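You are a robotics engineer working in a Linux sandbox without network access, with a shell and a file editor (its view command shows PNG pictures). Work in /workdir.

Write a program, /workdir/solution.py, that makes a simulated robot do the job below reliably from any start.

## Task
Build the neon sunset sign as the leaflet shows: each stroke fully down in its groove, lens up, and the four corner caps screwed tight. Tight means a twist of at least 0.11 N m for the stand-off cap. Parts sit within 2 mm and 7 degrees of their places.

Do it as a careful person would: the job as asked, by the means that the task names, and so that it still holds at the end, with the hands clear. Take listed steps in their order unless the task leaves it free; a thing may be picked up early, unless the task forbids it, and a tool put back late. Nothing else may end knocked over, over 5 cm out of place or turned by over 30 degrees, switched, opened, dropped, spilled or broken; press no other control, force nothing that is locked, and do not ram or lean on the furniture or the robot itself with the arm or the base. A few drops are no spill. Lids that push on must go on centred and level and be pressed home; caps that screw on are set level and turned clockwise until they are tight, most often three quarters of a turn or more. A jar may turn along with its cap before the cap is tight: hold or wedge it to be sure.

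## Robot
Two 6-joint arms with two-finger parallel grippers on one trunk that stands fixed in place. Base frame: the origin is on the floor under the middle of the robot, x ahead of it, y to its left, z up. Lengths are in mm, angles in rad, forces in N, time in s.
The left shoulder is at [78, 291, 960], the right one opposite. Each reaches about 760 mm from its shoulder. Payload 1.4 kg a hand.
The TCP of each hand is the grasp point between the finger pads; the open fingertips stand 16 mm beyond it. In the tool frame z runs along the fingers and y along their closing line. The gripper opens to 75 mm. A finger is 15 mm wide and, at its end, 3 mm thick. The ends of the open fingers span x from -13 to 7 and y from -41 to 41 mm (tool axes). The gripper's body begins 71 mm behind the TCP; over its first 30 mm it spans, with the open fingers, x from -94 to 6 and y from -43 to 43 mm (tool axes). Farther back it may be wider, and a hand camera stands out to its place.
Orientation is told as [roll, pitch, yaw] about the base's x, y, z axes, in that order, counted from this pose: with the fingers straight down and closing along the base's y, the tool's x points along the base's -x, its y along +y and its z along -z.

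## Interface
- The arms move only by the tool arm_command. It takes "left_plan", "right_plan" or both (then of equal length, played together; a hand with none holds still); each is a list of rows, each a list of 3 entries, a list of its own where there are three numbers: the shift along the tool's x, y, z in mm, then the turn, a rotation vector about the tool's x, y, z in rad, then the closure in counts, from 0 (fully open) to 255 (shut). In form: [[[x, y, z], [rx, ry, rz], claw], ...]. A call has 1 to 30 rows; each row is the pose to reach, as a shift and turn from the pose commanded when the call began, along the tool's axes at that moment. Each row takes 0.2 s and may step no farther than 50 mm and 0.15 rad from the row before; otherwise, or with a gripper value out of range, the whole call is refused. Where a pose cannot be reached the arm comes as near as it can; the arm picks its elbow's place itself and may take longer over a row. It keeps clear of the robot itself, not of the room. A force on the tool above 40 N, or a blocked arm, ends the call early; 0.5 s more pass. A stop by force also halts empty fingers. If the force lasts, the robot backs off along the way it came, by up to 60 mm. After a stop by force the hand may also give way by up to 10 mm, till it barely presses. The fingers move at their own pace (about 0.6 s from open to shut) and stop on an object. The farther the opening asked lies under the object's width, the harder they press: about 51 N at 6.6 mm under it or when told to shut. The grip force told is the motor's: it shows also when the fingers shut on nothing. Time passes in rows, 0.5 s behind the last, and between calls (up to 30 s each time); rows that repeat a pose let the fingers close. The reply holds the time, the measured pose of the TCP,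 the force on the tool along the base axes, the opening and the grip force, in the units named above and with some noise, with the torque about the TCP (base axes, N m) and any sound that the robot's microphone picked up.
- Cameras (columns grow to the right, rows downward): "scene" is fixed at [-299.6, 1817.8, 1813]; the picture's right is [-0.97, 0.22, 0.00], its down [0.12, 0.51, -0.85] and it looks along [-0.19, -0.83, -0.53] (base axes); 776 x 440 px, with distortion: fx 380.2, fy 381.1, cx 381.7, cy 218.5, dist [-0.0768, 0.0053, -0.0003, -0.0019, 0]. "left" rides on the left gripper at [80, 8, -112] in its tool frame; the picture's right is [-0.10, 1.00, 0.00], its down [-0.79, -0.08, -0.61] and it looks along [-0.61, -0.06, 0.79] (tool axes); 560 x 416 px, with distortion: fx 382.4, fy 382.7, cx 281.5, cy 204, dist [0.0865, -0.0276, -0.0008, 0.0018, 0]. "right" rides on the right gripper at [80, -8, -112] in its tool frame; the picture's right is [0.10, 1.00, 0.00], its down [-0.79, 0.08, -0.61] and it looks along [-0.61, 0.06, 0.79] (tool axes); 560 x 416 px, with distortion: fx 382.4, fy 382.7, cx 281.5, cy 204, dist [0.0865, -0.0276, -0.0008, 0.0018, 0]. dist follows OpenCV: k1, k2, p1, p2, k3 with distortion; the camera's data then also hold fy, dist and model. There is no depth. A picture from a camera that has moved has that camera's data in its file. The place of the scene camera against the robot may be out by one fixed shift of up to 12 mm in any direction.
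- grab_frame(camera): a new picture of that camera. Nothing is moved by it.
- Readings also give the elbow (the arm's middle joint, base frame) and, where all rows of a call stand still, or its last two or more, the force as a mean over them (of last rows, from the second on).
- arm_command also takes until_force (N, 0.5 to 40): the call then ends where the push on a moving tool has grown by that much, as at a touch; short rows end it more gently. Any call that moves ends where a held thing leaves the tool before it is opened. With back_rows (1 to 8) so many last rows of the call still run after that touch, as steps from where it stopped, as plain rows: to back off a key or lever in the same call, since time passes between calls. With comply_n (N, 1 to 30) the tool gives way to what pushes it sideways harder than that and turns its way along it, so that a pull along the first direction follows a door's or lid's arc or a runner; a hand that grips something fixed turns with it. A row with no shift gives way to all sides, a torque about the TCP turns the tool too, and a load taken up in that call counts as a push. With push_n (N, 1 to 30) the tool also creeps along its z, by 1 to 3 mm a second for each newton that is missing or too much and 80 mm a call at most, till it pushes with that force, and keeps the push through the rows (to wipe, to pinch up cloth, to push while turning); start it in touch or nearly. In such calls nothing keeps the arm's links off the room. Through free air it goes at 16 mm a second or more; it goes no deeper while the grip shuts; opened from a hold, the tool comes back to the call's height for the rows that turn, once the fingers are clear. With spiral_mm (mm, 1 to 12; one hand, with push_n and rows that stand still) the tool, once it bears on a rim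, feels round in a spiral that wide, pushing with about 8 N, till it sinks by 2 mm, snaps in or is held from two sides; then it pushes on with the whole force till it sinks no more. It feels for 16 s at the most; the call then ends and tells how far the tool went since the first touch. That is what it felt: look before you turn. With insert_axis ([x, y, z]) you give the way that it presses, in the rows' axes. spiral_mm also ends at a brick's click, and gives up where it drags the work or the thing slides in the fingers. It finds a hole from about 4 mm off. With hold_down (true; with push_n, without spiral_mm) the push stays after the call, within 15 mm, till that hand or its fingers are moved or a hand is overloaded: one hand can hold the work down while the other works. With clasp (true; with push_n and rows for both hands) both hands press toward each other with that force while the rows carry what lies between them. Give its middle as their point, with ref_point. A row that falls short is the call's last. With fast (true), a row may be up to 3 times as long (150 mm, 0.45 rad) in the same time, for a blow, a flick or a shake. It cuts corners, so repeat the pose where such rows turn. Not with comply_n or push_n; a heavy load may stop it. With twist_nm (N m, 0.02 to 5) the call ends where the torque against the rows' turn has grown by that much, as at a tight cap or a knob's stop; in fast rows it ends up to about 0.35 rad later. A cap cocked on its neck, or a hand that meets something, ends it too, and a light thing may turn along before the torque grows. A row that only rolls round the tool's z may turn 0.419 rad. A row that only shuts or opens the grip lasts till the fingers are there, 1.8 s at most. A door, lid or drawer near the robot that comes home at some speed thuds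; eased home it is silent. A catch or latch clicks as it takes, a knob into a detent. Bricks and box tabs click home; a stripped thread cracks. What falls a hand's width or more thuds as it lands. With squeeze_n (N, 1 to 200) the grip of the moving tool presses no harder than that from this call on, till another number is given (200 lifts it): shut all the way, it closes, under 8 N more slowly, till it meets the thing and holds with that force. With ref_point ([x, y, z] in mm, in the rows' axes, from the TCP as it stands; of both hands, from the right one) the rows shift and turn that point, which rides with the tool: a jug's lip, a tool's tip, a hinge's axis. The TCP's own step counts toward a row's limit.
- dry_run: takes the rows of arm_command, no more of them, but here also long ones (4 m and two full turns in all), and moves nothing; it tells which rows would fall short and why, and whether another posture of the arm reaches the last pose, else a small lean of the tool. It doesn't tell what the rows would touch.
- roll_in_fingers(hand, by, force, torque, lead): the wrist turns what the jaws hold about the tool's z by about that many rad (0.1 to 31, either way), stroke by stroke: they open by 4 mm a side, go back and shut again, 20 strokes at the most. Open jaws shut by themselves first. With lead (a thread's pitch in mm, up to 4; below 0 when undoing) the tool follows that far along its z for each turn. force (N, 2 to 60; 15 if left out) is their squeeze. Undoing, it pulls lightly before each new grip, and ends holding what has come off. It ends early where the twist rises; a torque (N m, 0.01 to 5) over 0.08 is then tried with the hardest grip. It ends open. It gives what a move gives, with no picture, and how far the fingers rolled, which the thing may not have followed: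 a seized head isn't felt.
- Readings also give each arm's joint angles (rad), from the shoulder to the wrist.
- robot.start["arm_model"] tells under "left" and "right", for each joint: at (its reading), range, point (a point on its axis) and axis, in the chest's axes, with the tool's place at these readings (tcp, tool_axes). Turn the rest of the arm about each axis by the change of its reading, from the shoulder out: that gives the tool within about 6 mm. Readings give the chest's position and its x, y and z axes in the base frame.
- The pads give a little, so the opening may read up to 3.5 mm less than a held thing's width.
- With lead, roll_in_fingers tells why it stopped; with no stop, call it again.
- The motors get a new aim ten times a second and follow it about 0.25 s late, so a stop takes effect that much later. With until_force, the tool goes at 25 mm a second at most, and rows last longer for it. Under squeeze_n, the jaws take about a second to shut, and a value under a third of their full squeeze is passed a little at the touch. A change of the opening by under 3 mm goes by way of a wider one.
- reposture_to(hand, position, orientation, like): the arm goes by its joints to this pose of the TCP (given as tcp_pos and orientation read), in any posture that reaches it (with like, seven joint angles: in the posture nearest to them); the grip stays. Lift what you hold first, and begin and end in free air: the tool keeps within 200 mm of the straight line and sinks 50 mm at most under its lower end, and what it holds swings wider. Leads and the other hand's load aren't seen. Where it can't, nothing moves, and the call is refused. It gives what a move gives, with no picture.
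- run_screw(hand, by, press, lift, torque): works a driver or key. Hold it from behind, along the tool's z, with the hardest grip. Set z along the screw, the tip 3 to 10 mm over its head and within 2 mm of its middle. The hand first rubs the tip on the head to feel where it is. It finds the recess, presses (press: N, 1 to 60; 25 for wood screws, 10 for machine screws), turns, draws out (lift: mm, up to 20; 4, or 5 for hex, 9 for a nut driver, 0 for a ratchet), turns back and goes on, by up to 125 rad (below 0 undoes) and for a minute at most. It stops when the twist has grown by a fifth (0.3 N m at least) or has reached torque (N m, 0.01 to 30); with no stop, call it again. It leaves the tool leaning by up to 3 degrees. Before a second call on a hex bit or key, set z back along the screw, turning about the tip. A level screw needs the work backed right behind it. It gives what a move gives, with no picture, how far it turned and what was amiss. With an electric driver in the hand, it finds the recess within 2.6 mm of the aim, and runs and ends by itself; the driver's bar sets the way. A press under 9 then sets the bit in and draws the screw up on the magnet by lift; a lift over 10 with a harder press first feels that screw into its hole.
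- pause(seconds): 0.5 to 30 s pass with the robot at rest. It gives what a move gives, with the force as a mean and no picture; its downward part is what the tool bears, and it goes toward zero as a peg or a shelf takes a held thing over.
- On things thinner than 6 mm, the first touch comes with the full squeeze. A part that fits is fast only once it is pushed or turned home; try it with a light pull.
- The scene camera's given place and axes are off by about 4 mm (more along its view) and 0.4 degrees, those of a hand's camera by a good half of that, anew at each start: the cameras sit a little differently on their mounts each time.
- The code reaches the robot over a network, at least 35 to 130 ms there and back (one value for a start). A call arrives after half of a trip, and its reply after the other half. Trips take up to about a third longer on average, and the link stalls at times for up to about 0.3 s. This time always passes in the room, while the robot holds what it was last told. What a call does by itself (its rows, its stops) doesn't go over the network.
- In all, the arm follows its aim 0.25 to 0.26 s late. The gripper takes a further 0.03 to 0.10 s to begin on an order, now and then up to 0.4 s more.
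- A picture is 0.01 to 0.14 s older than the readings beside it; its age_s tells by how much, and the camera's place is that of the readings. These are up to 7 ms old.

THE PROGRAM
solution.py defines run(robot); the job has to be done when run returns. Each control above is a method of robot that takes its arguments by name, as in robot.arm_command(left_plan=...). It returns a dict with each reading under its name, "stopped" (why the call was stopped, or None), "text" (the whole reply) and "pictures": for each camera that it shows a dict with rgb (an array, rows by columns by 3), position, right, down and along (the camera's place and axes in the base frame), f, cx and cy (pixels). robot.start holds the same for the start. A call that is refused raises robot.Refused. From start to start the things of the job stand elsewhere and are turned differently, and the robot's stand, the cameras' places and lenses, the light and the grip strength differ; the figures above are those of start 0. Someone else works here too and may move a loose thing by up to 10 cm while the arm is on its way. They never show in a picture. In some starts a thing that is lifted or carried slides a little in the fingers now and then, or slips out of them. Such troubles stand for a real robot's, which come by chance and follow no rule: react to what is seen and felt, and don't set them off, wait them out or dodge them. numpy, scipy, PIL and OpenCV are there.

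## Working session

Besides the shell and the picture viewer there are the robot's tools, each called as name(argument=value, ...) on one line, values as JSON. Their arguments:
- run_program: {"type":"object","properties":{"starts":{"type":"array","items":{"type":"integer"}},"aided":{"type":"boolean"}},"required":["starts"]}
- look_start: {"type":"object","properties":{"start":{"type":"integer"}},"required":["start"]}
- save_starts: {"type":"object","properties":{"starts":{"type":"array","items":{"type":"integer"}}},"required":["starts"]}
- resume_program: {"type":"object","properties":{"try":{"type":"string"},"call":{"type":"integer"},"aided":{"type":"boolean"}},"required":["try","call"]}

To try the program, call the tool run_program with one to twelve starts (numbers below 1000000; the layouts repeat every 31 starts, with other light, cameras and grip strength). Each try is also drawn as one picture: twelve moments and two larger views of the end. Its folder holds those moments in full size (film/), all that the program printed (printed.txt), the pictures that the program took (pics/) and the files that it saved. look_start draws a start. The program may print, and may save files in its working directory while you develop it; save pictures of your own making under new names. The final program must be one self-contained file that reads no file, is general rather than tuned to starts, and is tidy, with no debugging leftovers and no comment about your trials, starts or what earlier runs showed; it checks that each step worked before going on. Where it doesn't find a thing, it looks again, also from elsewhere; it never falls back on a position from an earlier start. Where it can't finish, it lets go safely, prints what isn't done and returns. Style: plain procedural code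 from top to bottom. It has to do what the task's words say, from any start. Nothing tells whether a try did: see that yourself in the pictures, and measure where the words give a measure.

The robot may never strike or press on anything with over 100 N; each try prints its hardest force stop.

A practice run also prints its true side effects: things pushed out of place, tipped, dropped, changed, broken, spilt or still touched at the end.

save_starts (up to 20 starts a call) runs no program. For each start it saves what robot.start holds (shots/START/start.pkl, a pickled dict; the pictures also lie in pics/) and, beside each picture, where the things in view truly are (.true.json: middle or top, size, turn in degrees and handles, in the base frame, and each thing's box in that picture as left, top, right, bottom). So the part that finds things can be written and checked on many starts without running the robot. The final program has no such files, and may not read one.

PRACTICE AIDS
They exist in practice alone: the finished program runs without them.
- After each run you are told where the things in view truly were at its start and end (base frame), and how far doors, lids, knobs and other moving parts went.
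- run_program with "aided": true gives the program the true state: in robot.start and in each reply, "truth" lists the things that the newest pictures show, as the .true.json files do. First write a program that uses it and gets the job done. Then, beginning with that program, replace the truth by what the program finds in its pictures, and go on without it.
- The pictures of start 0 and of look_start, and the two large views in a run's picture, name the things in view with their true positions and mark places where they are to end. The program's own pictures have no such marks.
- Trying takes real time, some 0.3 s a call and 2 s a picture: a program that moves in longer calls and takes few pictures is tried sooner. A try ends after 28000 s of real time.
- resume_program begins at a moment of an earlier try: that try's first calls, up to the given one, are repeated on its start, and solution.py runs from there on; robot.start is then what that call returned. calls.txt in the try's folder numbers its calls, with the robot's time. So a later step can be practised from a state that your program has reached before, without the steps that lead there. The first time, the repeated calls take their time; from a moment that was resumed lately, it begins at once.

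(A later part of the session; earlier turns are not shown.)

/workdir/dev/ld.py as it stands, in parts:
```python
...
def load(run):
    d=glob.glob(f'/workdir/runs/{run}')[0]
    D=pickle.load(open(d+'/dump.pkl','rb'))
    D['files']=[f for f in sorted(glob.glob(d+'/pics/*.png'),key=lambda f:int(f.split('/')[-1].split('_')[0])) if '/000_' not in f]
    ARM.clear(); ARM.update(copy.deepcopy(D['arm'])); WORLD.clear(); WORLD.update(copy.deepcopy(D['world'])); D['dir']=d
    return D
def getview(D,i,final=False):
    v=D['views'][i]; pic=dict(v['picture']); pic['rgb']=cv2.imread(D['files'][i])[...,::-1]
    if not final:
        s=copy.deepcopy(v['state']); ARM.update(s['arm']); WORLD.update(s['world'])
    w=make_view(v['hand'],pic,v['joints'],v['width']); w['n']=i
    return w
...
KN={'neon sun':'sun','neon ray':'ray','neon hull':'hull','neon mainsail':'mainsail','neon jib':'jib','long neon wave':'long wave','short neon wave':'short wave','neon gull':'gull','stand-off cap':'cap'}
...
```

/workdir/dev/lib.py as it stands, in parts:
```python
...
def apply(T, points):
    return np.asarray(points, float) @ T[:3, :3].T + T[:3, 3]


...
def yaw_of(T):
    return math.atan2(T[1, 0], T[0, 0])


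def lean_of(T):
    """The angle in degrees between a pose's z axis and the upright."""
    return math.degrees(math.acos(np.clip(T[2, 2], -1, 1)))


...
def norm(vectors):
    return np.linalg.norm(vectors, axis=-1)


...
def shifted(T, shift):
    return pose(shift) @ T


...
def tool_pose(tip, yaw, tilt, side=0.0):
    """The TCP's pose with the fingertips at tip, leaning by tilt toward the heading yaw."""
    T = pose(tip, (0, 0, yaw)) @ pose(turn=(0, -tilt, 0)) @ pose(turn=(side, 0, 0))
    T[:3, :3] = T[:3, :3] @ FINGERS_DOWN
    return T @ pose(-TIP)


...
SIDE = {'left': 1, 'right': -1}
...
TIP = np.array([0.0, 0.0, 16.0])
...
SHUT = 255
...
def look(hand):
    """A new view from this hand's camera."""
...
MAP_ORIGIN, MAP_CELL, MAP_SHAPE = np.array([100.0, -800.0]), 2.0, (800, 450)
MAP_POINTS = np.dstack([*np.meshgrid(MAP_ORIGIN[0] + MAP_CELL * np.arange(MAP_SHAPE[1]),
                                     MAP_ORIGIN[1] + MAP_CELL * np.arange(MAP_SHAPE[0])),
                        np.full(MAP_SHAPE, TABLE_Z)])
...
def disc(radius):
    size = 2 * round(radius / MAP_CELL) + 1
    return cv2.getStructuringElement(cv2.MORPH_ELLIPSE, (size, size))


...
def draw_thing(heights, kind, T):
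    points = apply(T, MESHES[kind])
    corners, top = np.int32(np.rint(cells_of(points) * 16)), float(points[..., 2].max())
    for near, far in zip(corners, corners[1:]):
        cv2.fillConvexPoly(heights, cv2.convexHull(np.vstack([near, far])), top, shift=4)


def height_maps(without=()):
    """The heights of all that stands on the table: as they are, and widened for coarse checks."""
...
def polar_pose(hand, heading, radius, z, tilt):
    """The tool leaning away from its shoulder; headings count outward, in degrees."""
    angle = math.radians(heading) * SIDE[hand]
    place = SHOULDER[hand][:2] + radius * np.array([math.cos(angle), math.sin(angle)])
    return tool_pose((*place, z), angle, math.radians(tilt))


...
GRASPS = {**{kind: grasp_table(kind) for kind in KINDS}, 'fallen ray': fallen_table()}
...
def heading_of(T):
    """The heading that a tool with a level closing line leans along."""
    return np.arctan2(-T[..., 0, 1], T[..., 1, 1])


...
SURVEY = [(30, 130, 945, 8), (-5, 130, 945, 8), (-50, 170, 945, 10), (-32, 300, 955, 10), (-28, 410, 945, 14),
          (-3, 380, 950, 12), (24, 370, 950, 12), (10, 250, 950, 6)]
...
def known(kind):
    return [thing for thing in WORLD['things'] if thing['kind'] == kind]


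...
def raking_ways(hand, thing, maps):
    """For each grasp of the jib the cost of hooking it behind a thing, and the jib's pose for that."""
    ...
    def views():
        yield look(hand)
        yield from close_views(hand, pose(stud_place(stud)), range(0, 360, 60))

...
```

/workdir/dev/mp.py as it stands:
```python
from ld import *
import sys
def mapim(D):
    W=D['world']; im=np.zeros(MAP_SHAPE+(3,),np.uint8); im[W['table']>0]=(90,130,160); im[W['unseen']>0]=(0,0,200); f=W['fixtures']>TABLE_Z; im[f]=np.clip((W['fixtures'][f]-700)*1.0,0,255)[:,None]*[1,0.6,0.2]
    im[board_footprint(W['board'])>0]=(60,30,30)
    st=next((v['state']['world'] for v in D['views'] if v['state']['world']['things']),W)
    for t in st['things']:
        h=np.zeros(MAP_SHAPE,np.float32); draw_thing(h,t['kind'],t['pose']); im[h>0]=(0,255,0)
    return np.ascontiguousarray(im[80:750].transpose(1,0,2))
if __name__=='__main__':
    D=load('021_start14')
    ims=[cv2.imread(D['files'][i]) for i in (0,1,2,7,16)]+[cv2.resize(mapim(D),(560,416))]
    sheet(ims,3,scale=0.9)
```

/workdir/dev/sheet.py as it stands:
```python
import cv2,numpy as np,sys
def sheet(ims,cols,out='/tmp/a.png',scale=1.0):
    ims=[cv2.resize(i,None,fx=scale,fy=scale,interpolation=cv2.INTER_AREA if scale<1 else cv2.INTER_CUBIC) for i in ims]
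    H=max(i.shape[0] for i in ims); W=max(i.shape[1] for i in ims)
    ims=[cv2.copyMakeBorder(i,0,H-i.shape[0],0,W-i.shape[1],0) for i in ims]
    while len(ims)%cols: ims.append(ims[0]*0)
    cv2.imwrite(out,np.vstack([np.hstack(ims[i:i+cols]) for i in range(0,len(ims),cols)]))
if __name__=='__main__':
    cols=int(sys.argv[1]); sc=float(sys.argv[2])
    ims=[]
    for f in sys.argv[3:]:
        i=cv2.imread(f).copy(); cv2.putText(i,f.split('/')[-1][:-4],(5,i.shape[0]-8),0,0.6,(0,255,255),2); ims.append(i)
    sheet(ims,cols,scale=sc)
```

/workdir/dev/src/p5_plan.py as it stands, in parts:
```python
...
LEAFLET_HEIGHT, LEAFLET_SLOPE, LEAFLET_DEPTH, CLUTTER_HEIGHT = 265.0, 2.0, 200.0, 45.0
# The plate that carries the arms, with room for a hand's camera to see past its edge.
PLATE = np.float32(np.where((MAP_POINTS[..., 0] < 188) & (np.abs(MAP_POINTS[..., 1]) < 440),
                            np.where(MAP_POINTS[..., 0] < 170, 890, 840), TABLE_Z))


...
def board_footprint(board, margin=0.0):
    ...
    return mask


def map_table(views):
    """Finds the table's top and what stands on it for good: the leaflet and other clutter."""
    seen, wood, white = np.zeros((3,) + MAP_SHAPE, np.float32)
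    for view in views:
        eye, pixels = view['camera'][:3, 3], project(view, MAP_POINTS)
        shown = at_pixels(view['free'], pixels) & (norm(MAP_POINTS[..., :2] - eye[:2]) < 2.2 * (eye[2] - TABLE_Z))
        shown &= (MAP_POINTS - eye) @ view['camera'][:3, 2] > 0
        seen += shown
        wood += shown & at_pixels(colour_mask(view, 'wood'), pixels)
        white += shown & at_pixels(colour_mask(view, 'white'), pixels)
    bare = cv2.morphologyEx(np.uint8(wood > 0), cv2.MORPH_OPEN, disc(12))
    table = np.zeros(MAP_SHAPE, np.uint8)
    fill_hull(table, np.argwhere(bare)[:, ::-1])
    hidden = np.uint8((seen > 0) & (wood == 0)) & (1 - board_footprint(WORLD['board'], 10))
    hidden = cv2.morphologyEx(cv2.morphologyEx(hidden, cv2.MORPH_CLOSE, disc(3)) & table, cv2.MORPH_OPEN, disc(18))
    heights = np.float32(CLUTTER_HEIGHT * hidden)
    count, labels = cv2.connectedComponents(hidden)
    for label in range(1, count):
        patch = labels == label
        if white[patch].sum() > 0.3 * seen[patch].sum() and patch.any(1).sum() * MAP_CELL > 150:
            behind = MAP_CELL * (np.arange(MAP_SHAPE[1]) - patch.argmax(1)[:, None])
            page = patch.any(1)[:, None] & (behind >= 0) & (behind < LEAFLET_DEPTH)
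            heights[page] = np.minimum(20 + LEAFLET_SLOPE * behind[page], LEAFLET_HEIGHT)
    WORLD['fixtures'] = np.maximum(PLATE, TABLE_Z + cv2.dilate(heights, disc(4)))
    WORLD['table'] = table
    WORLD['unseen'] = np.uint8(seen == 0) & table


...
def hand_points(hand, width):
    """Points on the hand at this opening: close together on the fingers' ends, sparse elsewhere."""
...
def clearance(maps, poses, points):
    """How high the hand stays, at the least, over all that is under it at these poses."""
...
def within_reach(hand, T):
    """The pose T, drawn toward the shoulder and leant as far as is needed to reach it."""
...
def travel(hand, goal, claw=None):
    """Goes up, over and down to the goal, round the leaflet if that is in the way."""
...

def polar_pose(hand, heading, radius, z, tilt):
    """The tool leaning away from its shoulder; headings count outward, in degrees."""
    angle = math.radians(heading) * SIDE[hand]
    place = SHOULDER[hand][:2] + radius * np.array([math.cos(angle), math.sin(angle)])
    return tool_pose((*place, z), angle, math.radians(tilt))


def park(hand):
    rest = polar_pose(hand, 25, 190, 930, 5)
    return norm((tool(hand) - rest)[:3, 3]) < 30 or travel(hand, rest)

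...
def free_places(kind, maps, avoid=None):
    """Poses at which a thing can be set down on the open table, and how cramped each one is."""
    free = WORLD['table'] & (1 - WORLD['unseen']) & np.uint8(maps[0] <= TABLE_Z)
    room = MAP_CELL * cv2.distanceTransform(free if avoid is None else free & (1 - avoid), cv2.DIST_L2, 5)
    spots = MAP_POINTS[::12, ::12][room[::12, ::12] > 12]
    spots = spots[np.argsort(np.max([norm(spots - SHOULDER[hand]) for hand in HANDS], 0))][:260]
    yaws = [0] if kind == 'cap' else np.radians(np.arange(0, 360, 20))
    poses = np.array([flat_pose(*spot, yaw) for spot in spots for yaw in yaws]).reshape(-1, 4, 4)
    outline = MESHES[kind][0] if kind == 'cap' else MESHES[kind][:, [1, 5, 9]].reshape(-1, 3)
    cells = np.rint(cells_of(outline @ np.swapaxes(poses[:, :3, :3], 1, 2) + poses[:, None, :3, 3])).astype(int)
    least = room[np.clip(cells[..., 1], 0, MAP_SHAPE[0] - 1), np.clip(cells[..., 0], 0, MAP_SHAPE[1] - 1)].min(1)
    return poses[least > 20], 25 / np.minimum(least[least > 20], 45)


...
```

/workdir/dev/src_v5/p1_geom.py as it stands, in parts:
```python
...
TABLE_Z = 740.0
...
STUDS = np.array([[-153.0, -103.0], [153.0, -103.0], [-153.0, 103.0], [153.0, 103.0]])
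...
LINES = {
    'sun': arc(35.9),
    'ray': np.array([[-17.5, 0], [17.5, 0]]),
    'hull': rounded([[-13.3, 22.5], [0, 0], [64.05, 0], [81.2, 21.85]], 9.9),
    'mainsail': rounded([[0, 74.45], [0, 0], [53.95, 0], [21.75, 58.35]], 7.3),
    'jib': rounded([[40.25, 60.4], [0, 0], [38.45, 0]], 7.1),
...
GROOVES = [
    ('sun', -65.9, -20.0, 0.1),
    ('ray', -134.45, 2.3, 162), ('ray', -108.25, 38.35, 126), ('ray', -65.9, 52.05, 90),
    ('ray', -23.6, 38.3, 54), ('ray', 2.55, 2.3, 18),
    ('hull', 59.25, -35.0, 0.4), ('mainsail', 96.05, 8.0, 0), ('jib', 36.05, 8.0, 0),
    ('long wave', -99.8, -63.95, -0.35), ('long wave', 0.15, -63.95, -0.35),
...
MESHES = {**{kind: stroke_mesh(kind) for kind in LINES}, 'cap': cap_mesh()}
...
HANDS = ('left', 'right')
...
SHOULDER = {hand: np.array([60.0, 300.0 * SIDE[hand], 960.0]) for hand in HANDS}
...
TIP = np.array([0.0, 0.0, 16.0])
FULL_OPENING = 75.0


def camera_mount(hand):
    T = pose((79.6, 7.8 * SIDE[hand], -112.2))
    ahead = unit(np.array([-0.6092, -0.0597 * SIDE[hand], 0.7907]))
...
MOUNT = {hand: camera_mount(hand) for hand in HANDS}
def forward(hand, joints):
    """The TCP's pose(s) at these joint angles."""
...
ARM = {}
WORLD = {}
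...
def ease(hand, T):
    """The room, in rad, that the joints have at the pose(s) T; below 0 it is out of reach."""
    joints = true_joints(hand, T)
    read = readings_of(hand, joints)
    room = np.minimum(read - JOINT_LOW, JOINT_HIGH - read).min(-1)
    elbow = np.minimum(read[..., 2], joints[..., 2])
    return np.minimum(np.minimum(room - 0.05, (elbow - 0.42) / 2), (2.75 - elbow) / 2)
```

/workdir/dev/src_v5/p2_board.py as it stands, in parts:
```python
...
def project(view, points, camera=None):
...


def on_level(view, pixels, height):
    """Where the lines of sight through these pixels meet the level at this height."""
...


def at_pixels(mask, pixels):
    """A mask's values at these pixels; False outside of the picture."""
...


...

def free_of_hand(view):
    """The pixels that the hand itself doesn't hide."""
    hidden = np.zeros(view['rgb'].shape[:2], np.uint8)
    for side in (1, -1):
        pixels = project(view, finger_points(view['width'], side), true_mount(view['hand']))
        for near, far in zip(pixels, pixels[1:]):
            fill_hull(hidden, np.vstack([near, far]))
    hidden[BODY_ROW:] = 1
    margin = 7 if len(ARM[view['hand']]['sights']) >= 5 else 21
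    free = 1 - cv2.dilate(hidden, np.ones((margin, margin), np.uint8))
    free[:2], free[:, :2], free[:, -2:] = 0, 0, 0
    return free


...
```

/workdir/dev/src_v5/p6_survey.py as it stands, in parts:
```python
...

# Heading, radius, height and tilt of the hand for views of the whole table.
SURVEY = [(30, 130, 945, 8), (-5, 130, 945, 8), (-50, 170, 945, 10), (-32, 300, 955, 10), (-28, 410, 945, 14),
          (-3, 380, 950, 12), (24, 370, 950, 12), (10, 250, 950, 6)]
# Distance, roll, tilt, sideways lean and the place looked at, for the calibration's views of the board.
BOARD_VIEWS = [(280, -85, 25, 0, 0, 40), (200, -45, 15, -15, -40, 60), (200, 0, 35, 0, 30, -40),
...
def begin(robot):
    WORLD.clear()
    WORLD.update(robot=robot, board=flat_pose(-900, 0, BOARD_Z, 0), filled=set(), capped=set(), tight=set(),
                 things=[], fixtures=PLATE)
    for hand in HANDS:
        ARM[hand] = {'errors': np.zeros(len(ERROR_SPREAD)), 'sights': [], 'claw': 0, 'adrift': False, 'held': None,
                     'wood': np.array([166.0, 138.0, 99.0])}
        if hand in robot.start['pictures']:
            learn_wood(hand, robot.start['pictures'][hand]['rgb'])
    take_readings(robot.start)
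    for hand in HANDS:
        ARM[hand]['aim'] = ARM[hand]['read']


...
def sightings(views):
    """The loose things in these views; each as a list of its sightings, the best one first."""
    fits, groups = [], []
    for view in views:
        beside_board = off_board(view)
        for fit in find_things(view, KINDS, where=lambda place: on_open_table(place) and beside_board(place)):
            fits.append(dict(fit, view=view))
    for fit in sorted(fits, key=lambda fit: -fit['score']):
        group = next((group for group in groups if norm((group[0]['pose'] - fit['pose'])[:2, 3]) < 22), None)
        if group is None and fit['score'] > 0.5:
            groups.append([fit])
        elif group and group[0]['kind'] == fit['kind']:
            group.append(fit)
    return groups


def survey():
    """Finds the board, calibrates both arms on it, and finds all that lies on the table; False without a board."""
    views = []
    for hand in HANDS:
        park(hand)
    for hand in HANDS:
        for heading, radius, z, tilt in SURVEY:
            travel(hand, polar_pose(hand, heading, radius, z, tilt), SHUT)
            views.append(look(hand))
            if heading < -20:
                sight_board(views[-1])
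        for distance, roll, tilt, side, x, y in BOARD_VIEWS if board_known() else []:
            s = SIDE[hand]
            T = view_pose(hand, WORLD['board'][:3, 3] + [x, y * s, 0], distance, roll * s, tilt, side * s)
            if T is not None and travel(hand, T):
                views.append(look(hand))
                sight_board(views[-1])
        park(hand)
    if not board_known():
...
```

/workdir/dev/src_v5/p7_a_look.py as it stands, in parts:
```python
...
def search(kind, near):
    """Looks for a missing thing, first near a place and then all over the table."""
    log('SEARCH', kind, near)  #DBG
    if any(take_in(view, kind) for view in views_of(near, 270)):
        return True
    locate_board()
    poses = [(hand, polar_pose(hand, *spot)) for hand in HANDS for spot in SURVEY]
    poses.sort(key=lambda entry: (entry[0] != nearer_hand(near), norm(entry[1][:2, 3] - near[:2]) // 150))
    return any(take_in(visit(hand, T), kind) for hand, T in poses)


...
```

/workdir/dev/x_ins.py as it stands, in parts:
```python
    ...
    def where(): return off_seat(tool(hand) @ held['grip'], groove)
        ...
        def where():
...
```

```bash
cd /workdir/dev; cat > t.py <<'E'
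from ld import *
L=pickle.load(open('layouts.pkl','rb')); TR=pickle.load(open('truths.pkl','rb'))
for s in sorted(L):
    P=[t for t in TR[s] if t['name'] in KN]; b=[t for t in TR[s] if 'board' in t['name']][0]; sh=np.array(b['centre'][:2])-L[s]['board'][:2,3]
    miss=[(KN[t['name']],t['centre'][:2]) for t in P if not any(k==KN[t['name']] and norm(T[:2,3]+sh-t['centre'][:2])<25 for k,T in L[s]['things'])]
    extra=[(k,T[:2,3].round().tolist()) for k,T in L[s]['things'] if not any(k==KN[t['name']] and norm(T[:2,3]+sh-t['centre'][:2])<25 for t in P)]
    lf=[t for t in TR[s] if 'leaflet' in t['name']]
    if (miss or extra) and s!=14: print(s,len(P),'miss',miss,'extra',extra,'leaflet',lf and lf[0]['centre'])
E
python t.py; grep things ../runs/021_start18/log.txt ../runs/022_start26/log.txt ../runs/021_start21/log.txt ../runs/020_start17/log.txt| cut -c1-900
```

```text
0 20 miss [] extra [('jib', [398.0, -296.0])] leaflet [797.0, 17.0, 873.0]
2 20 miss [] extra [('gull', [501.0, -248.0]), ('mainsail', [668.0, -209.0])] leaflet []
4 15 miss [] extra [('cap', [240.0, -145.0]), ('cap', [320.0, -356.0]), ('cap', [281.0, 128.0]), ('cap', [379.0, -302.0]), ('gull', [603.0, -161.0])] leaflet []
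7 19 miss [] extra [('cap', [281.0, -324.0])] leaflet [770.0, -77.0, 873.0]
8 19 miss [] extra [('cap', [357.0, 189.0])] leaflet []
10 19 miss [] extra [('cap', [293.0, 144.0])] leaflet [802.0, -62.0, 873.0]
12 20 miss [] extra [('hull', [625.0, -318.0])] leaflet [916.0, -119.0, 873.0]
17 20 miss [] extra [('gull', [501.0, 195.0])] leaflet [824.0, -82.0, 873.0]
18 18 miss [('long wave', [273.0, -354.0])] extra [('cap', [252.0, 176.0]), ('cap', [230.0, 99.0])] leaflet []
19 19 miss [] extra [('cap', [357.0, 141.0])] leaflet [868.0, 40.0, 873.0]
21 20 miss [] extra [('gull', [552.0, 291.0])] leaflet [813.0, 74.0, 873.0]
24 19 miss [] extra [('cap', [304.0, 125.0])] leaflet [810.0, -144.0, 873.0]
26 18 miss [('sun', [773.0, 262.0])] extra [('cap', [406.0, -296.0]), ('cap', [326.0, -85.0])] leaflet [846.0, -41.0, 873.0]
27 20 miss [('ray', [297.0, 439.0]), ('ray', [645.0, 452.0])] extra [('ray', [627.0, 480.0]), ('ray', [280.0, 448.0])] leaflet [807.0, 9.0, 873.0]
28 19 miss [] extra [('cap', [381.0, 381.0])] leaflet [826.0, 130.0, 873.0]
../runs/021_start18/log.txt:[98 c64 v29] things [('cap', [230.0, 99.0], 0.88, 3), ('cap', [241.0, -230.0], 0.8, 3), ('cap', [252.0, 176.0], 0.89, 3), ('cap', [327.0, -359.0], 0.8, 3), ('gull', [229.0, 8.0], 0.58, 2), ('gull', [602.0, -270.0], 0.81, 8), ('hull', [505.0, -443.0], 0.91, 4), ('jib', [355.0, -311.0], 0.85, 5), ('long wave', [435.0, 171.0], 0.76, 9), ('long wave', [503.0, 312.0], 0.83, 6), ('mainsail', [554.0, 202.0], 0.72, 7), ('ray', [274.0, -465.0], 0.91, 2), ('ray', [312.0, 255.0], 0.94, 6), ('ray', [320.0, 301.0], 0.94, 1), ('ray', [427.0, -314.0], 0.9, 4), ('ray', [429.0, -266.0], 0.92, 6), ('short wave', [243.0, 290.0], 0.85, 2), ('short wave', [371.0, -448.0], 0.85, 2), ('sun', [405.0, 398.0], 0.91, 3)]
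../runs/022_start26/log.txt:[95 c64 v29] things [('cap', [326.0, -85.0], 0.83, 5), ('cap', [327.0, 39.0], 0.82, 6), ('cap', [406.0, -296.0], 0.85, 3), ('cap', [505.0, 352.0], 0.82, 4), ('gull', [373.0, -70.0], 0.65, 8), ('gull', [439.0, -228.0], 0.73, 6), ('hull', [669.0, -220.0], 0.89, 6), ('jib', [591.0, -284.0], 0.86, 5), ('long wave', [355.0, -226.0], 0.69, 5), ('long wave', [436.0, 410.0], 0.8, 4), ('long wave', [617.0, 456.0], 0.75, 3), ('mainsail', [708.0, 430.0], 0.68, 2), ('ray', [320.0, -303.0], 0.94, 4), ('ray', [572.0, 346.0], 0.91, 4), ('ray', [611.0, 249.0], 0.92, 5), ('ray', [666.0, -315.0], 0.89, 2), ('ray', [704.0, 103.0], 0.9, 6), ('short wave', [344.0, 343.0], 0.88, 3), ('short wave', [567.0, -224.0], 0.87, 8)]
../runs/021_start21/log.txt:[93 c64 v29] things [('cap', [342.0, -135.0], 0.81, 5), ('cap', [357.0, -183.0], 0.79, 4), ('cap', [449.0, 375.0], 0.87, 4), ('cap', [450.0, -374.0], 0.83, 4), ('gull', [327.0, 509.0], 0.75, 3), ('gull', [552.0, 291.0], 0.51, 1), ('gull', [657.0, 7.0], 0.7, 3), ('hull', [662.0, -340.0], 0.85, 2), ('jib', [723.0, -247.0], 0.74, 3), ('long wave', [380.0, 310.0], 0.68, 3), ('long wave', [608.0, -154.0], 0.66, 7), ('long wave', [740.0, 417.0], 0.65, 2), ('mainsail', [565.0, 324.0], 0.76, 5), ('ray', [308.0, 81.0], 0.94, 6), ('ray', [314.0, -363.0], 0.93, 3), ('ray', [327.0, 143.0], 0.95, 7), ('ray', [346.0, -66.0], 0.91, 6), ('ray', [429.0, -164.0], 0.94, 7), ('short wave', [568.0, -321.0], 0.9, 4), ('short wave', [577.0, 432.0], 0.87, 4), ('sun', [318.0, 411.0], 0.9, 5)]
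../runs/020_start17/log.txt:[94 c64 v29] things [('cap', [291.0, -152.0], 0.8, 4), ('cap', [318.0, -110.0], 0.83, 5), ('cap', [329.0, -19.0], 0.84, 9), ('cap', [343.0, 95.0], 0.83, 4), ('gull', [328.0, -422.0], 0.82, 3), ('gull', [401.0, 221.0], 0.8, 5), ('gull', [501.0, 195.0], 0.71, 1), ('hull', [701.0, -405.0], 0.76, 2), ('jib', [547.0, -331.0], 0.93, 6), ('long wave', [306.0, 296.0], 0.67, 2), ('long wave', [401.0, -311.0], 0.68, 3), ('long wave', [485.0, 346.0], 0.78, 5), ('mainsail', [514.0, 218.0], 0.89, 9), ('ray', [285.0, -265.0], 0.89, 2), ('ray', [307.0, 167.0], 0.92, 3), ('ray', [403.0, 346.0], 0.9, 3), ('ray', [437.0, -447.0], 0.92, 3), ('ray', [776.0, -395.0], 0.89, 2), ('short wave', [350.0, -230.0], 0.82, 5), ('short wave', [757.0, 187.0], 0.89, 2), ('sun', [756.0, 271.0], 0.81, 1)]
```

```bash
cd /workdir/dev; python - <<'E'
def sub(f,a,b):
    s=open(f).read(); assert s.count(a)==1,(f,a,s.count(a)); open(f,'w').write(s.replace(a,b))
sub('src/p2_board.py','''def free_of_hand(view):
    """The pixels that the hand itself doesn't hide."""
    hidden = np.zeros(view['rgb'].shape[:2], np.uint8)
''','''def free_of_hand(view):
    """The pixels that neither the hand itself nor the arms' plate hides."""
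    rows, columns = view['rgb'].shape[:2]
    grid = np.dstack(np.meshgrid(np.arange(2, columns, 4), np.arange(2, rows, 4)))
    places = on_level(view, grid, min(PLATE_TOP, view['camera'][2, 3] - 1)).reshape(*grid.shape[:2], 3)
    hidden = np.uint8((places[..., 0] < PLATE_FRONT - 8) & (np.abs(places[..., 1]) < PLATE_HALF_WIDTH)
                      & (view['camera'][2, 3] > PLATE_TOP))
    hidden = cv2.resize(hidden, (columns, rows), interpolation=cv2.INTER_NEAREST)
''')
sub('src/p1_geom.py','''FULL_OPENING = 75.0
''','''FULL_OPENING = 75.0
# The plate that carries the arms, and the corners of the hand by which the robot keeps clear of it.
PLATE_FRONT, PLATE_HALF_WIDTH, PLATE_TOP = 173.0, 450.0, 842.0
HAND_CORNERS = np.array([(x, y, z, 1.0) for x in (-94, 4) for y in (-38, 38) for z in (-71, -105)])
''')
E
cat > t.py <<'E'
from ld import *
import sys
D=load('022_start26'); v0=getview(D,0)
for h in HANDS: ARM[h]['errors']=np.zeros(19); ARM[h]['sights']=[0]*9
def cover(hand,spot,rad=42):
    T=polar_pose(hand,*spot); e=ease(hand,T)
    v=dict(v0,hand=hand,width=0,camera=T@MOUNT[hand]); v['free']=free_of_hand(v)
    P=MAP_POINTS[::2,::2]+[0,0,8]; s=P-v['camera'][:3,3]
    m=at_pixels(v['free'],project(v,P))&(s@v['camera'][:3,2]>0)
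    return cv2.erode(np.uint8(m),disc(rad/2))&(norm(s)<600)&(norm(s[...,:2])<-1.6*s[...,2]),e
def total(S,rad=42):
    c=0
    for h in HANDS:
        for s in S:
            m,e=cover(h,s,rad); c=c+m
            if e<0.03 and h=='left': print('reach',s,e)
    return c
def txt(c):
    P=MAP_POINTS[::2,::2]
    print('     '+''.join('%-10d'%y for y in range(0,660,200)))
    for x in range(200,840,24): print(x,' '+''.join('.123456789'[min(9,c[int((y+800)/4),int((x-100)/4)])] for y in range(0,660,20)))
if __name__=='__main__': txt(total(SURVEY))
E
cp t.py cov.py; ./mk.sh; python t.py
```

```text
     0         200       400       600       
200  ............................1111.
224  ...........................111111
248  ....12221111111121111111111111111
272  .1121222211111222222111.111111111
296  222233322211111222211111.11111111
320  23333333332.111122211111..1111111
344  333443333331111122221222211.11111
368  4344443334333332333322222111..111
392  44445444433333322333222221111...1
416  24545554432333221221222222111..11
440  644445555433332211211222221222111
464  654335455445322111211223332222211
488  654444555445432111112233333222221
512  444455554446544232222223333222221
536  213456654445542333323332222122222
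560  ..1456555545532333323332111112222
584  .111455555532..333323221..1111222
608  211344455554...1222222211..111122
632  211444444543..11222222211..11111.
656  221334444331..112222222111..11...
680  223333343331..111222222111.......
704  22333333222...1112222221111......
728  21222332222...1111222221111......
752  ..222211111..11111222211111......
776  ..112111111...1111122211111......
800  ...11111111........11111.........
824  .................................
```

```bash
cd /workdir/dev; cat > t.py <<'E'
from cov import *
import itertools
P=MAP_POINTS[::2,::2]; x,y=P[...,0],P[...,1]
R=np.hypot(x-60,abs(y)-300)
Wt=((x>=188)&(R<750)&(abs(y)<600))*np.where(y>=0,1.,0)*np.where(abs(y)>520,0.4,1)
cands={}
for s in itertools.product(range(-60,51,10),range(150,431,40),(920,950,980),(-28,-20,-10,0,10,18,25)):
    T=polar_pose('left',*s)
    if ease('left',T)<0.1 or apply(T,TIP)[0]>470 or apply(T,TIP)[1]<-30: continue
    m,e=cover('left',s,36); cands[s]=(m+m[::-1]).astype(np.int8)
print(len(cands))
def score(c): return (Wt*np.array([0,1,1.35,1.45])[np.minimum(c,3)]).sum()/Wt.sum()
def cv(s): 
    m=cover('left',s,36)[0]; return (m+m[::-1]).astype(np.int8)
fixed=[(-50, 170, 945, 10), (-32, 300, 955, 10), (-28, 410, 945, 14)]
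base=sum(cv(s) for s in fixed); S=[]
print('old',score(sum(cv(s) for s in SURVEY)))
for k in range(7):
    c=base+sum(cands[s] for s in S); S.append(max(cands,key=lambda s:score(c+cands[s])))
for it in range(2):
    for i in range(len(S)):
        c=base+sum(cands[s] for j,s in enumerate(S) if j!=i); S[i]=max(cands,key=lambda s:score(c+cands[s]))
    print(S,score(base+sum(cands[s] for s in S)))
txt(total(fixed+S,36))
E
time python t.py
```

```text
1038
old 1.1118979319546365
[(30, 150, 980, 25), (10, 390, 980, 25), (0, 150, 950, 0), (-50, 310, 950, 0), (0, 390, 980, 18), (30, 150, 980, 10), (20, 390, 980, 18)] 1.3161912703707233
[(30, 150, 980, 25), (10, 390, 980, 25), (0, 150, 950, 0), (-50, 310, 950, 0), (0, 390, 980, 18), (30, 150, 980, 10), (20, 390, 980, 18)] 1.3161912703707233
     0         200       400       600       
200  1111111111111111111........111111
224  2111112222222211111.......1111111
248  221113333233222222112222111111222
272  233233333222222221222222211222222
296  232233332211111212222222322222222
320  233443333321.11112222332232222222
344  235553333334211111333222222222222
368  435555433333222122333222222222222
392  465665543322233222233222222112222
416  565566664312332222233222222111222
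440  855556654422332222223222211111112
464  8764466443344222222222221111.111.
488  8865653443344322222222221111..111
512  876665432234433222222122122221111
536  445555543223432222222233222221111
560  222565544434543344443222222221111
584  222455444444334444444333332222221
608  222444444555233333333333333222222
632  222443334554233333333333222222222
656  323433344444333333333332222222222
680  223333344444222223333332222222222
704  222333444444222223333332222221222
728  212223444442222223322222222222122
752  ..22233333322222222222222222221.1
776  ..112222332222222222222122221....
800  ...1111222111122222222212........
824  ...................11............
real	0m19.354s
user	0m16.645s
sys	0m3.077s
```

```bash
cd /workdir/dev; python - <<'E'
s=open('cov.py').read().replace("T=polar_pose(hand,*spot)","T=sp(hand,*spot)")
s=s.replace("def cover(","def sp(hand,x,y,z,yaw,tilt): return tool_pose((x,y*SIDE[hand],z),math.radians(yaw)*SIDE[hand],math.radians(tilt))\ndef cover(")
open('cov.py','w').write(s)
E
cat > t.py <<'E'
from cov import *
import itertools
P=MAP_POINTS[::2,::2]; x,y=P[...,0],P[...,1]
R=np.hypot(x-60,abs(y)-300)
Wt=((x>=196)&(R<750)&(abs(y)<600))*np.where(y>=0,1.,0)*np.where(abs(y)>520,0.4,1)*np.where(x<260,2,1)
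cands={}
for s in itertools.product(range(180,471,48),range(60,501,55),(945,975),range(-80,81,20),(-10,0,10,20)):
    T=sp('left',*s); hd=math.degrees(math.atan2(s[1]-300,s[0]-60))
    if abs(s[3]-hd)>65 or ease('left',T)<0.13: continue
    m,e=cover('left',s,32); cands[s]=(m+m[::-1]).astype(np.int8)
print(len(cands))
W1=Wt[Wt>0]; cands={s:c[Wt>0] for s,c in cands.items()}
def score(c): return (W1*np.array([0,1,1.3,1.36])[np.minimum(c,3)]).sum()/W1.sum()
def cv(s): 
    m=cover('left',s,32)[0]; return (m+m[::-1]).astype(np.int8)[Wt>0]
fixed=[(170,170,945,-50,10),(315,140,955,-32,10),(422,108,945,-28,14)]
base=sum(cv(s) for s in fixed); S=[]
for k in range(7):
    c=base+sum(cands[s] for s in S); S.append(max(cands,key=lambda s:score(c+cands[s])))
for it in range(3):
    for i in range(len(S)):
        c=base+sum(cands[s] for j,s in enumerate(S) if j!=i); S[i]=max(cands,key=lambda s:score(c+cands[s]))
print(S,score(base+sum(cands[s] for s in S)))
txt(total(fixed+S,32))
E
time python t.py
```

```text
1714
[(228, 335, 975, 60, 10), (228, 445, 945, -20, 0), (468, 225, 975, 0, 20), (228, 335, 945, -40, 0), (420, 335, 975, 20, 20), (228, 280, 945, 40, -10), (420, 335, 975, 60, 10)] 1.2950535627050037
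     0         200       400       600       
200  222111111111111111111122221111111
224  222222111122233322222222222221111
248  223233223334333322223332222222111
272  433342233433222222233333332222221
296  443333443322221222321123234433111
320  444323444442222223222121133322211
344  223443444444322212222221222222211
368  224444444444333122222232222222211
392  234555454443223222222243222222211
416  233455565542223222222323322222111
440  433334556532233222223323332222111
464  433334445444422222233223332222111
488  443343345444343222333223234333211
512  44334443234433312333333333322211.
536  233444443333421224443333333322111
560  .12555533453422234433333333322111
584  211344445556533443433334333222111
608  221333445555334444444443422222111
632  223333335554224444344332221222111
656  223333344444222443322223221111111
680  223433344444222333322222222111111
704  2244433443331222333222223221111..
728  223334443333122223322222232211...
752  2233223322221222233222222222.....
776  223222332221122222222222221......
800  2112222111211122222222221........
824  ...111........11111221...........
real	0m24.764s
user	0m20.956s
sys	0m4.331s
```

```bash
cd /workdir/dev; python - <<'E'
def sub(f,a,b):
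    s=open(f).read(); assert s.count(a)==1,(f,a,s.count(a)); open(f,'w').write(s.replace(a,b))
sub('src/p1_geom.py','''HAND_CORNERS = np.array([(x, y, z, 1.0) for x in (-94, 4) for y in (-38, 38) for z in (-71, -105)])
''','''HAND_CORNERS = np.array([(x, y, z, 1.0) for x in (-92, 2) for y in (-34, 34) for z in (-71, -86, -101)]
                        + [(x, y, z, 1.0) for x in (75, 100) for y in (-24, 24) for z in (-100, -134)])
''')
sub('src/p1_geom.py','''    return np.minimum(np.minimum(room - 0.05, (elbow - 0.42) / 2), (2.75 - elbow) / 2)
''','''    x, y, z, _ = np.moveaxis(forward(hand, read) @ HAND_CORNERS.T, -2, 0)
    gap = np.max([x - PLATE_FRONT, np.abs(y) - PLATE_HALF_WIDTH, z - PLATE_TOP - 12], 0).min(-1)
    return np.min([room - 0.05, (elbow - 0.42) / 2, (2.75 - elbow) / 2, (gap - 2) / 120], 0)
''')
sub('src/p5_plan.py','''# The plate that carries the arms, with room for a hand's camera to see past its edge.
PLATE = np.float32(np.where((MAP_POINTS[..., 0] < 188) & (np.abs(MAP_POINTS[..., 1]) < 440),
                            np.where(MAP_POINTS[..., 0] < 170, 890, 840), TABLE_Z))
''','''# On the map the arms' plate is higher than it is, since a camera right over it would see nothing.
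PLATE = np.float32(np.where((MAP_POINTS[..., 0] < PLATE_FRONT - 25) & (np.abs(MAP_POINTS[..., 1]) < PLATE_HALF_WIDTH),
                            PLATE_TOP + 48, TABLE_Z))
''')
sub('src/p5_plan.py','''    spots = MAP_POINTS[::12, ::12][room[::12, ::12] > 12]
''','''    spots = MAP_POINTS[::12, ::12][(room[::12, ::12] > 12) & (MAP_POINTS[::12, ::12, 0] > PLATE_FRONT + 80)]
''')
sub('src/p5_plan.py','''    hidden = np.uint8((seen > 0) & (wood == 0)) & (1 - board_footprint(WORLD['board'], 10))
''','''    hidden = np.uint8((seen > 0) & (wood == 0) & (MAP_POINTS[..., 0] > PLATE_FRONT + 50))
    hidden &= 1 - board_footprint(WORLD['board'], 10)
''')
sub('src/p6_survey.py','''# Heading, radius, height and tilt of the hand for views of the whole table.
SURVEY = [(30, 130, 945, 8), (-5, 130, 945, 8), (-50, 170, 945, 10), (-32, 300, 955, 10), (-28, 410, 945, 14),
          (-3, 380, 950, 12), (24, 370, 950, 12), (10, 250, 950, 6)]
''','''# Place, heading and tilt of the left hand for views of the whole table; the right hand mirrors them.
SURVEY = [(228, 335, 975, 60, 10), (228, 280, 945, 40, -10), (228, 445, 945, -20, 0), (228, 335, 945, -40, 0),
          (170, 170, 945, -50, 10), (315, 140, 955, -32, 10), (422, 108, 945, -28, 14), (468, 225, 975, 0, 20),
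          (420, 335, 975, 20, 20), (420, 335, 975, 60, 10)]
KIT = {**{kind: sum(groove[0] == kind for groove in GROOVES) for kind in LINES}, 'cap': len(STUDS)}
''')
sub('src/p6_survey.py','''        for heading, radius, z, tilt in SURVEY:
            travel(hand, polar_pose(hand, heading, radius, z, tilt), SHUT)
            views.append(look(hand))
            if heading < -20:
''','''        for spot in SURVEY:
            travel(hand, mirrored_pose(hand, *spot), SHUT)
            views.append(look(hand))
            if spot[1] < 200:
''')
sub('src/p6_survey.py','''    fits, groups = [], []
''','''    def line_of(fit):
        return apply(fit['pose'], MESHES[fit['kind']].mean(1))[:, :2]

    fits, groups = [], []
''')
sub('src/p6_survey.py','''        group = next((group for group in groups if norm((group[0]['pose'] - fit['pose'])[:2, 3]) < 22), None)
        if group is None and fit['score'] > 0.5:
            groups.append([fit])
        elif group and group[0]['kind'] == fit['kind']:
            group.append(fit)
    return groups
''','''        same = [group for group in groups if group[0]['kind'] == fit['kind']]
        group = next((group for group in same if norm((group[0]['pose'] - fit['pose'])[:2, 3]) < 22), None)
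        if group:
            group.append(fit)
        elif (fit['score'] > 0.5 and len(same) < KIT[fit['kind']]
              and all(norm(line_of(fit)[:, None] - line_of(other)).min() > 9 for other, *_ in groups)):
            groups.append([fit])
    return groups
''')
sub('src/p5_plan.py','''def polar_pose(hand, heading, radius, z, tilt):
    """The tool leaning away from its shoulder; headings count outward, in degrees."""
    angle = math.radians(heading) * SIDE[hand]
    place = SHOULDER[hand][:2] + radius * np.array([math.cos(angle), math.sin(angle)])
    return tool_pose((*place, z), angle, math.radians(tilt))


def park(hand):
    rest = polar_pose(hand, 25, 190, 930, 5)
''','''def mirrored_pose(hand, x, y, z, heading, tilt):
    """A pose of the left hand, with its angles in degrees, or its mirror image for the right hand."""
    return tool_pose((x, y * SIDE[hand], z), math.radians(heading) * SIDE[hand], math.radians(tilt))


def park(hand):
    rest = mirrored_pose(hand, 232, 380, 930, 25, 5)
''')
sub('src/p7_a_look.py','''    poses = [(hand, polar_pose(hand, *spot)) for hand in HANDS for spot in SURVEY]
''','''    WORLD['searches'] += 1
    aside = (0, 0, 0, 9 * (WORLD['searches'] % 3 - 1), 0)
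    poses = [(hand, within_reach(hand, mirrored_pose(hand, *np.add(spot, aside)))) for hand in HANDS for spot in SURVEY]
''')
sub('src/p6_survey.py',"things=[], fixtures=PLATE)","things=[], fixtures=PLATE, searches=0)")
E
./mk.sh; grep -n polar_pose src/*.py; cat > t.py <<'E'
from ld import *
import sys
out=pickle.load(open('../runs/023_start14/dry.pkl','rb')); D=load('023_start14')
maps=(PLATE,cv2.dilate(PLATE,disc(8))); tab={}
for y,yaw,tilt,xs,T,text in out:
    m=re.search(r'\(row (\d+): ([^;]*); short by ([\d.]+) mm',text)
    if y==-59 or not m or int(m.group(1))<3: continue
    lim=xs[int(m.group(1))-2]+float(m.group(3))
    x=np.arange(lim+60,120,-2.); P=np.array([tool_pose((u,y,748),math.radians(yaw),math.radians(tilt)) for u in x]); ok=clearance(maps,P,hand_points('right',20))>1
    tab.setdefault((y,tilt),[]).append('%d:%d%+d%+d'%(yaw,lim,x[np.argmin(ease('right',P)>0)]-lim,x[np.argmin(ok)]-lim))
for k in tab: print(k,' '.join(tab[k]))
E
python t.py
```

```text
Traceback (most recent call last):
  File "/workdir/dev/t.py", line 3, in <module>
    out=pickle.load(open('../runs/023_start14/dry.pkl','rb')); D=load('023_start14')
                                                                 ~~~~^^^^^^^^^^^^^^^
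  File "/workdir/dev/ld.py", line 8, in load
    D=pickle.load(open(d+'/dump.pkl','rb'))
                  ~~~~^^^^^^^^^^^^^^^^^^^^
FileNotFoundError: [Errno 2] No such file or directory: '/workdir/runs/023_start14/dump.pkl'
```

```bash
cd /workdir/dev; sed -i "s/D=load('023_start14')/ARM['right']={'errors':np.zeros(19)}/" t.py; python t.py
```

```text
(-154, -16) 0:162-6+54 20:171-2+42 40:180+2+24 60:191+4-2 80:200+6+0 100:228+4-4 120:260+6+0 140:279+12+2 160:287+60+0 300:193+4+10 320:180+4+34 340:171-2+48
(-154, 0) 0:175+4+60 20:186+4+60 40:195+4+38 60:200+8+8 80:203+8+2 100:224+2-4 120:249+4-4 140:262+8-4 160:268+60-8 280:210+2-6 300:205+2+18 320:195+6+50 340:185+6+60
(-154, -32) 20:157-10-2 40:169-4-10 60:182+2-4 80:197+6+0 100:229+6+0 120:263+14+14 140:289+18+28 280:205+6-8 300:184+2-6 320:170-2-4 340:158-10+2
(-154, 15) 40:269+20-8 60:233+28-6 80:208+14+2 100:220+2-4 120:235+4-4 140:245+4-6 300:251+10-12 320:281+8-10
(-154, 29) 100:210+4+0 120:221-36-4 140:226+60-10
(-154, 41) 120:210-30-6
(-310, -16) 0:164-8+52 20:173-4+40 40:182+2+22 60:194+4-4 80:202+6-2 260:224+8+0 280:207+0-6 300:193+4+10 320:181+2+34 340:172-2+48
(-310, 0) 0:209-20+44 20:198-6+52 40:195+6+38 280:210+8-6 300:205+4+18 320:196+4+48 340:206-16+50
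(-310, -32) 20:159-10-4 40:170-2-12 60:184+2-6 80:199+6-2 100:231+6-2 240:259+20+18 260:225+12+4 280:203+2-6 300:183+2-6 320:170-4-4 340:159-10+0
(-310, 41) 280:222+12-4
```

```bash
cd /workdir/dev; cat > t.py <<'E'
from ld import *
from mp import mapim
D=load('020_start19'); v=getview(D,113)
th=known('ray')[0]; print(th['pose'][:3,3],math.degrees(yaw_of(th['pose'])),[(t['kind'],t['pose'][:2,3].round()) for t in WORLD['things']])
maps=height_maps(without=known('jib'))
c,p=raking_ways('right',th,maps); print(np.isfinite(c).sum())
flat=(np.full(MAP_SHAPE,TABLE_Z,np.float32),)*2
for name,m in (('flat',flat),('maps',maps)):
  for dx in (0,-5,-10,-20,-30):
    t=dict(th,pose=shifted(th['pose'],(dx,0,0))); c,p=raking_ways('right',t,m); print(name,dx,np.isfinite(c).sum(),c.min())
cv2.imwrite('/tmp/a.png',mapim(D))
E
python t.py
```

```text
[ 785.93417882 -208.88251406  740.        ] 137.53450705943212 [('ray', array([ 786., -209.])), ('short wave', array([562., 301.])), ('hull', array([ 665., -384.])), ('mainsail', array([625., 129.])), ('cap', array([357., 141.])), ('gull', array([372., 207.])), ('long wave', array([513., 179.])), ('long wave', array([392., 282.])), ('short wave', array([316., 136.])), ('cap', array([ 313., -320.])), ('cap', array([436., 448.])), ('cap', array([436., 158.])), ('fallen ray', array([359., 372.])), ('gull', array([ 387., -415.])), ('long wave', array([ 483., -416.])), ('jib', array([ 315., -392.]))]
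0
flat 0 4 1.5925717834053623
flat -5 6 1.4956420115044993
flat -10 7 1.4326141753471668
flat -20 11 1.3534553849099649
flat -30 15 1.3044043119401372
maps 0 0 inf
maps -5 0 inf
maps -10 0 inf
maps -20 0 inf
maps -30 9 2.679039790289087
```

View /tmp/a.png

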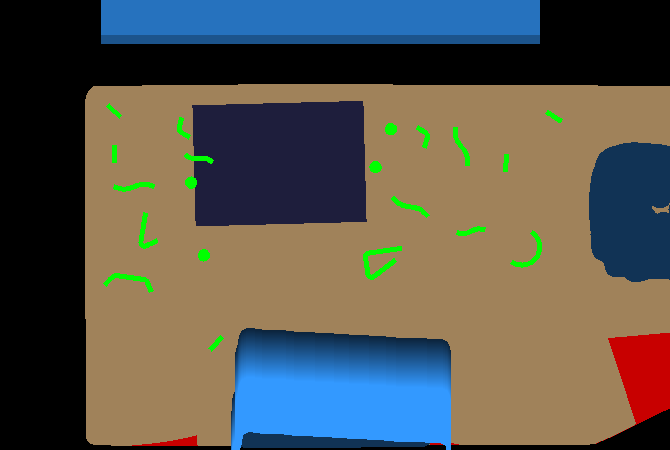

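```bash
cd /workdir/dev; cat > t.py <<'E'
from ld import *
D=load('020_start19'); v=getview(D,113)
th=known('ray')[0]
flat=np.full(MAP_SHAPE,TABLE_Z,np.float32)
def tr(name,m):
    c,p=raking_ways('right',th,(m,cv2.dilate(m,disc(8)))); g=c.argmin(); T=p[g]@GRASPS['jib']['pose'][g]
    print(name,np.isfinite(c).sum(),c.min(),apply(T,TIP),180-lean_of(T),math.degrees(heading_of(T)),(T@MOUNT['right'])[:3,3])
tr('flat',flat); tr('fix',WORLD['fixtures'])
m=flat.copy(); draw_thing(m,'ray',th['pose']); tr('ray',m)
tr('ray+fix',np.maximum(m,WORLD['fixtures']))
WORLD['fixtures']=flat; tr('nofix',height_maps(without=known('jib'))[0])
E
python t.py
```

```text
flat 4 1.5925717834053623 [ 745.72484187 -227.03537796  752.41324444] 50.0 7.154212199954844 [ 598.48640049 -253.37759071  773.84147833]
fix 4 1.5925717834053623 [ 745.72484187 -227.03537796  752.41324444] 50.0 7.154212199954844 [ 598.48640049 -253.37759071  773.84147833]
ray 0 inf [0. 0. 0.] 90.0 -0.0 [0. 0. 0.]
ray+fix 0 inf [0. 0. 0.] 90.0 -0.0 [0. 0. 0.]
nofix 0 inf [0. 0. 0.] 90.0 -0.0 [0. 0. 0.]
```

```bash
cd /workdir/dev; wc -l src/*.py; cat mk.sh; ls; ls ../runs | tail -20
```

```text
    32 src/dbg.py
   363 src/p1_geom.py
   270 src/p2_board.py
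   233 src/p3_parts.py
   143 src/p4_motion.py
   449 src/p5_plan.py
   125 src/p6_survey.py
   129 src/p7_a_look.py
   260 src/p7_b_handle.py
   196 src/p7_c_board.py
   156 src/p7_d_stroke.py
   137 src/p7_e_cap.py
    66 src/p8_main.py
  2559 total
#!/bin/bash
# usage: mk.sh main.py  -> builds solution.py and dev/lib.py
cd /workdir/dev
cat src/p[1-7]_*.py src/dbg.py > lib.py
cat lib.py ${1:-src/p8_main.py} > ../solution.py
ba.pkl
ba.py
base0.py
board0.py
bview.py
cam0.py
cov.py
d_main.py
fake.py
fitb.py
full.py
gerr.py
ins.py
kerr.py
kin0.py
layouts.pkl
ld.py
lib.py
lib_old.py
mk.sh
moved.py
mp.py
oracle.py
poses0.pkl
reach.py
rel.py
s_main.py
sheet.py
src
src_v1
src_v2
src_v3
src_v4
src_v5
t.py
t1.py
t10.py
t11.py
t12.py
t13.py
t14.py
t15.py
t16.py
t17.py
t18.py
t19.py
t2.py
t20.py
t21.py
t22.py
t23.py
t24.py
t3.py
t4.py
t5.py
t6.py
t7.py
t8.py
t9.py
truths.pkl
undef.py
x_first.py
x_ins.py
x_ins2.py
x_main.py
x_servo.py
x_survey.py
020_start23
020_start8
021_start1
021_start10
021_start13
021_start14
021_start16
021_start18
021_start20
021_start21
021_start22
021_start24
021_start3
021_start9
022_start25
022_start26
022_start27
022_start29
022_start30
023_start14
```

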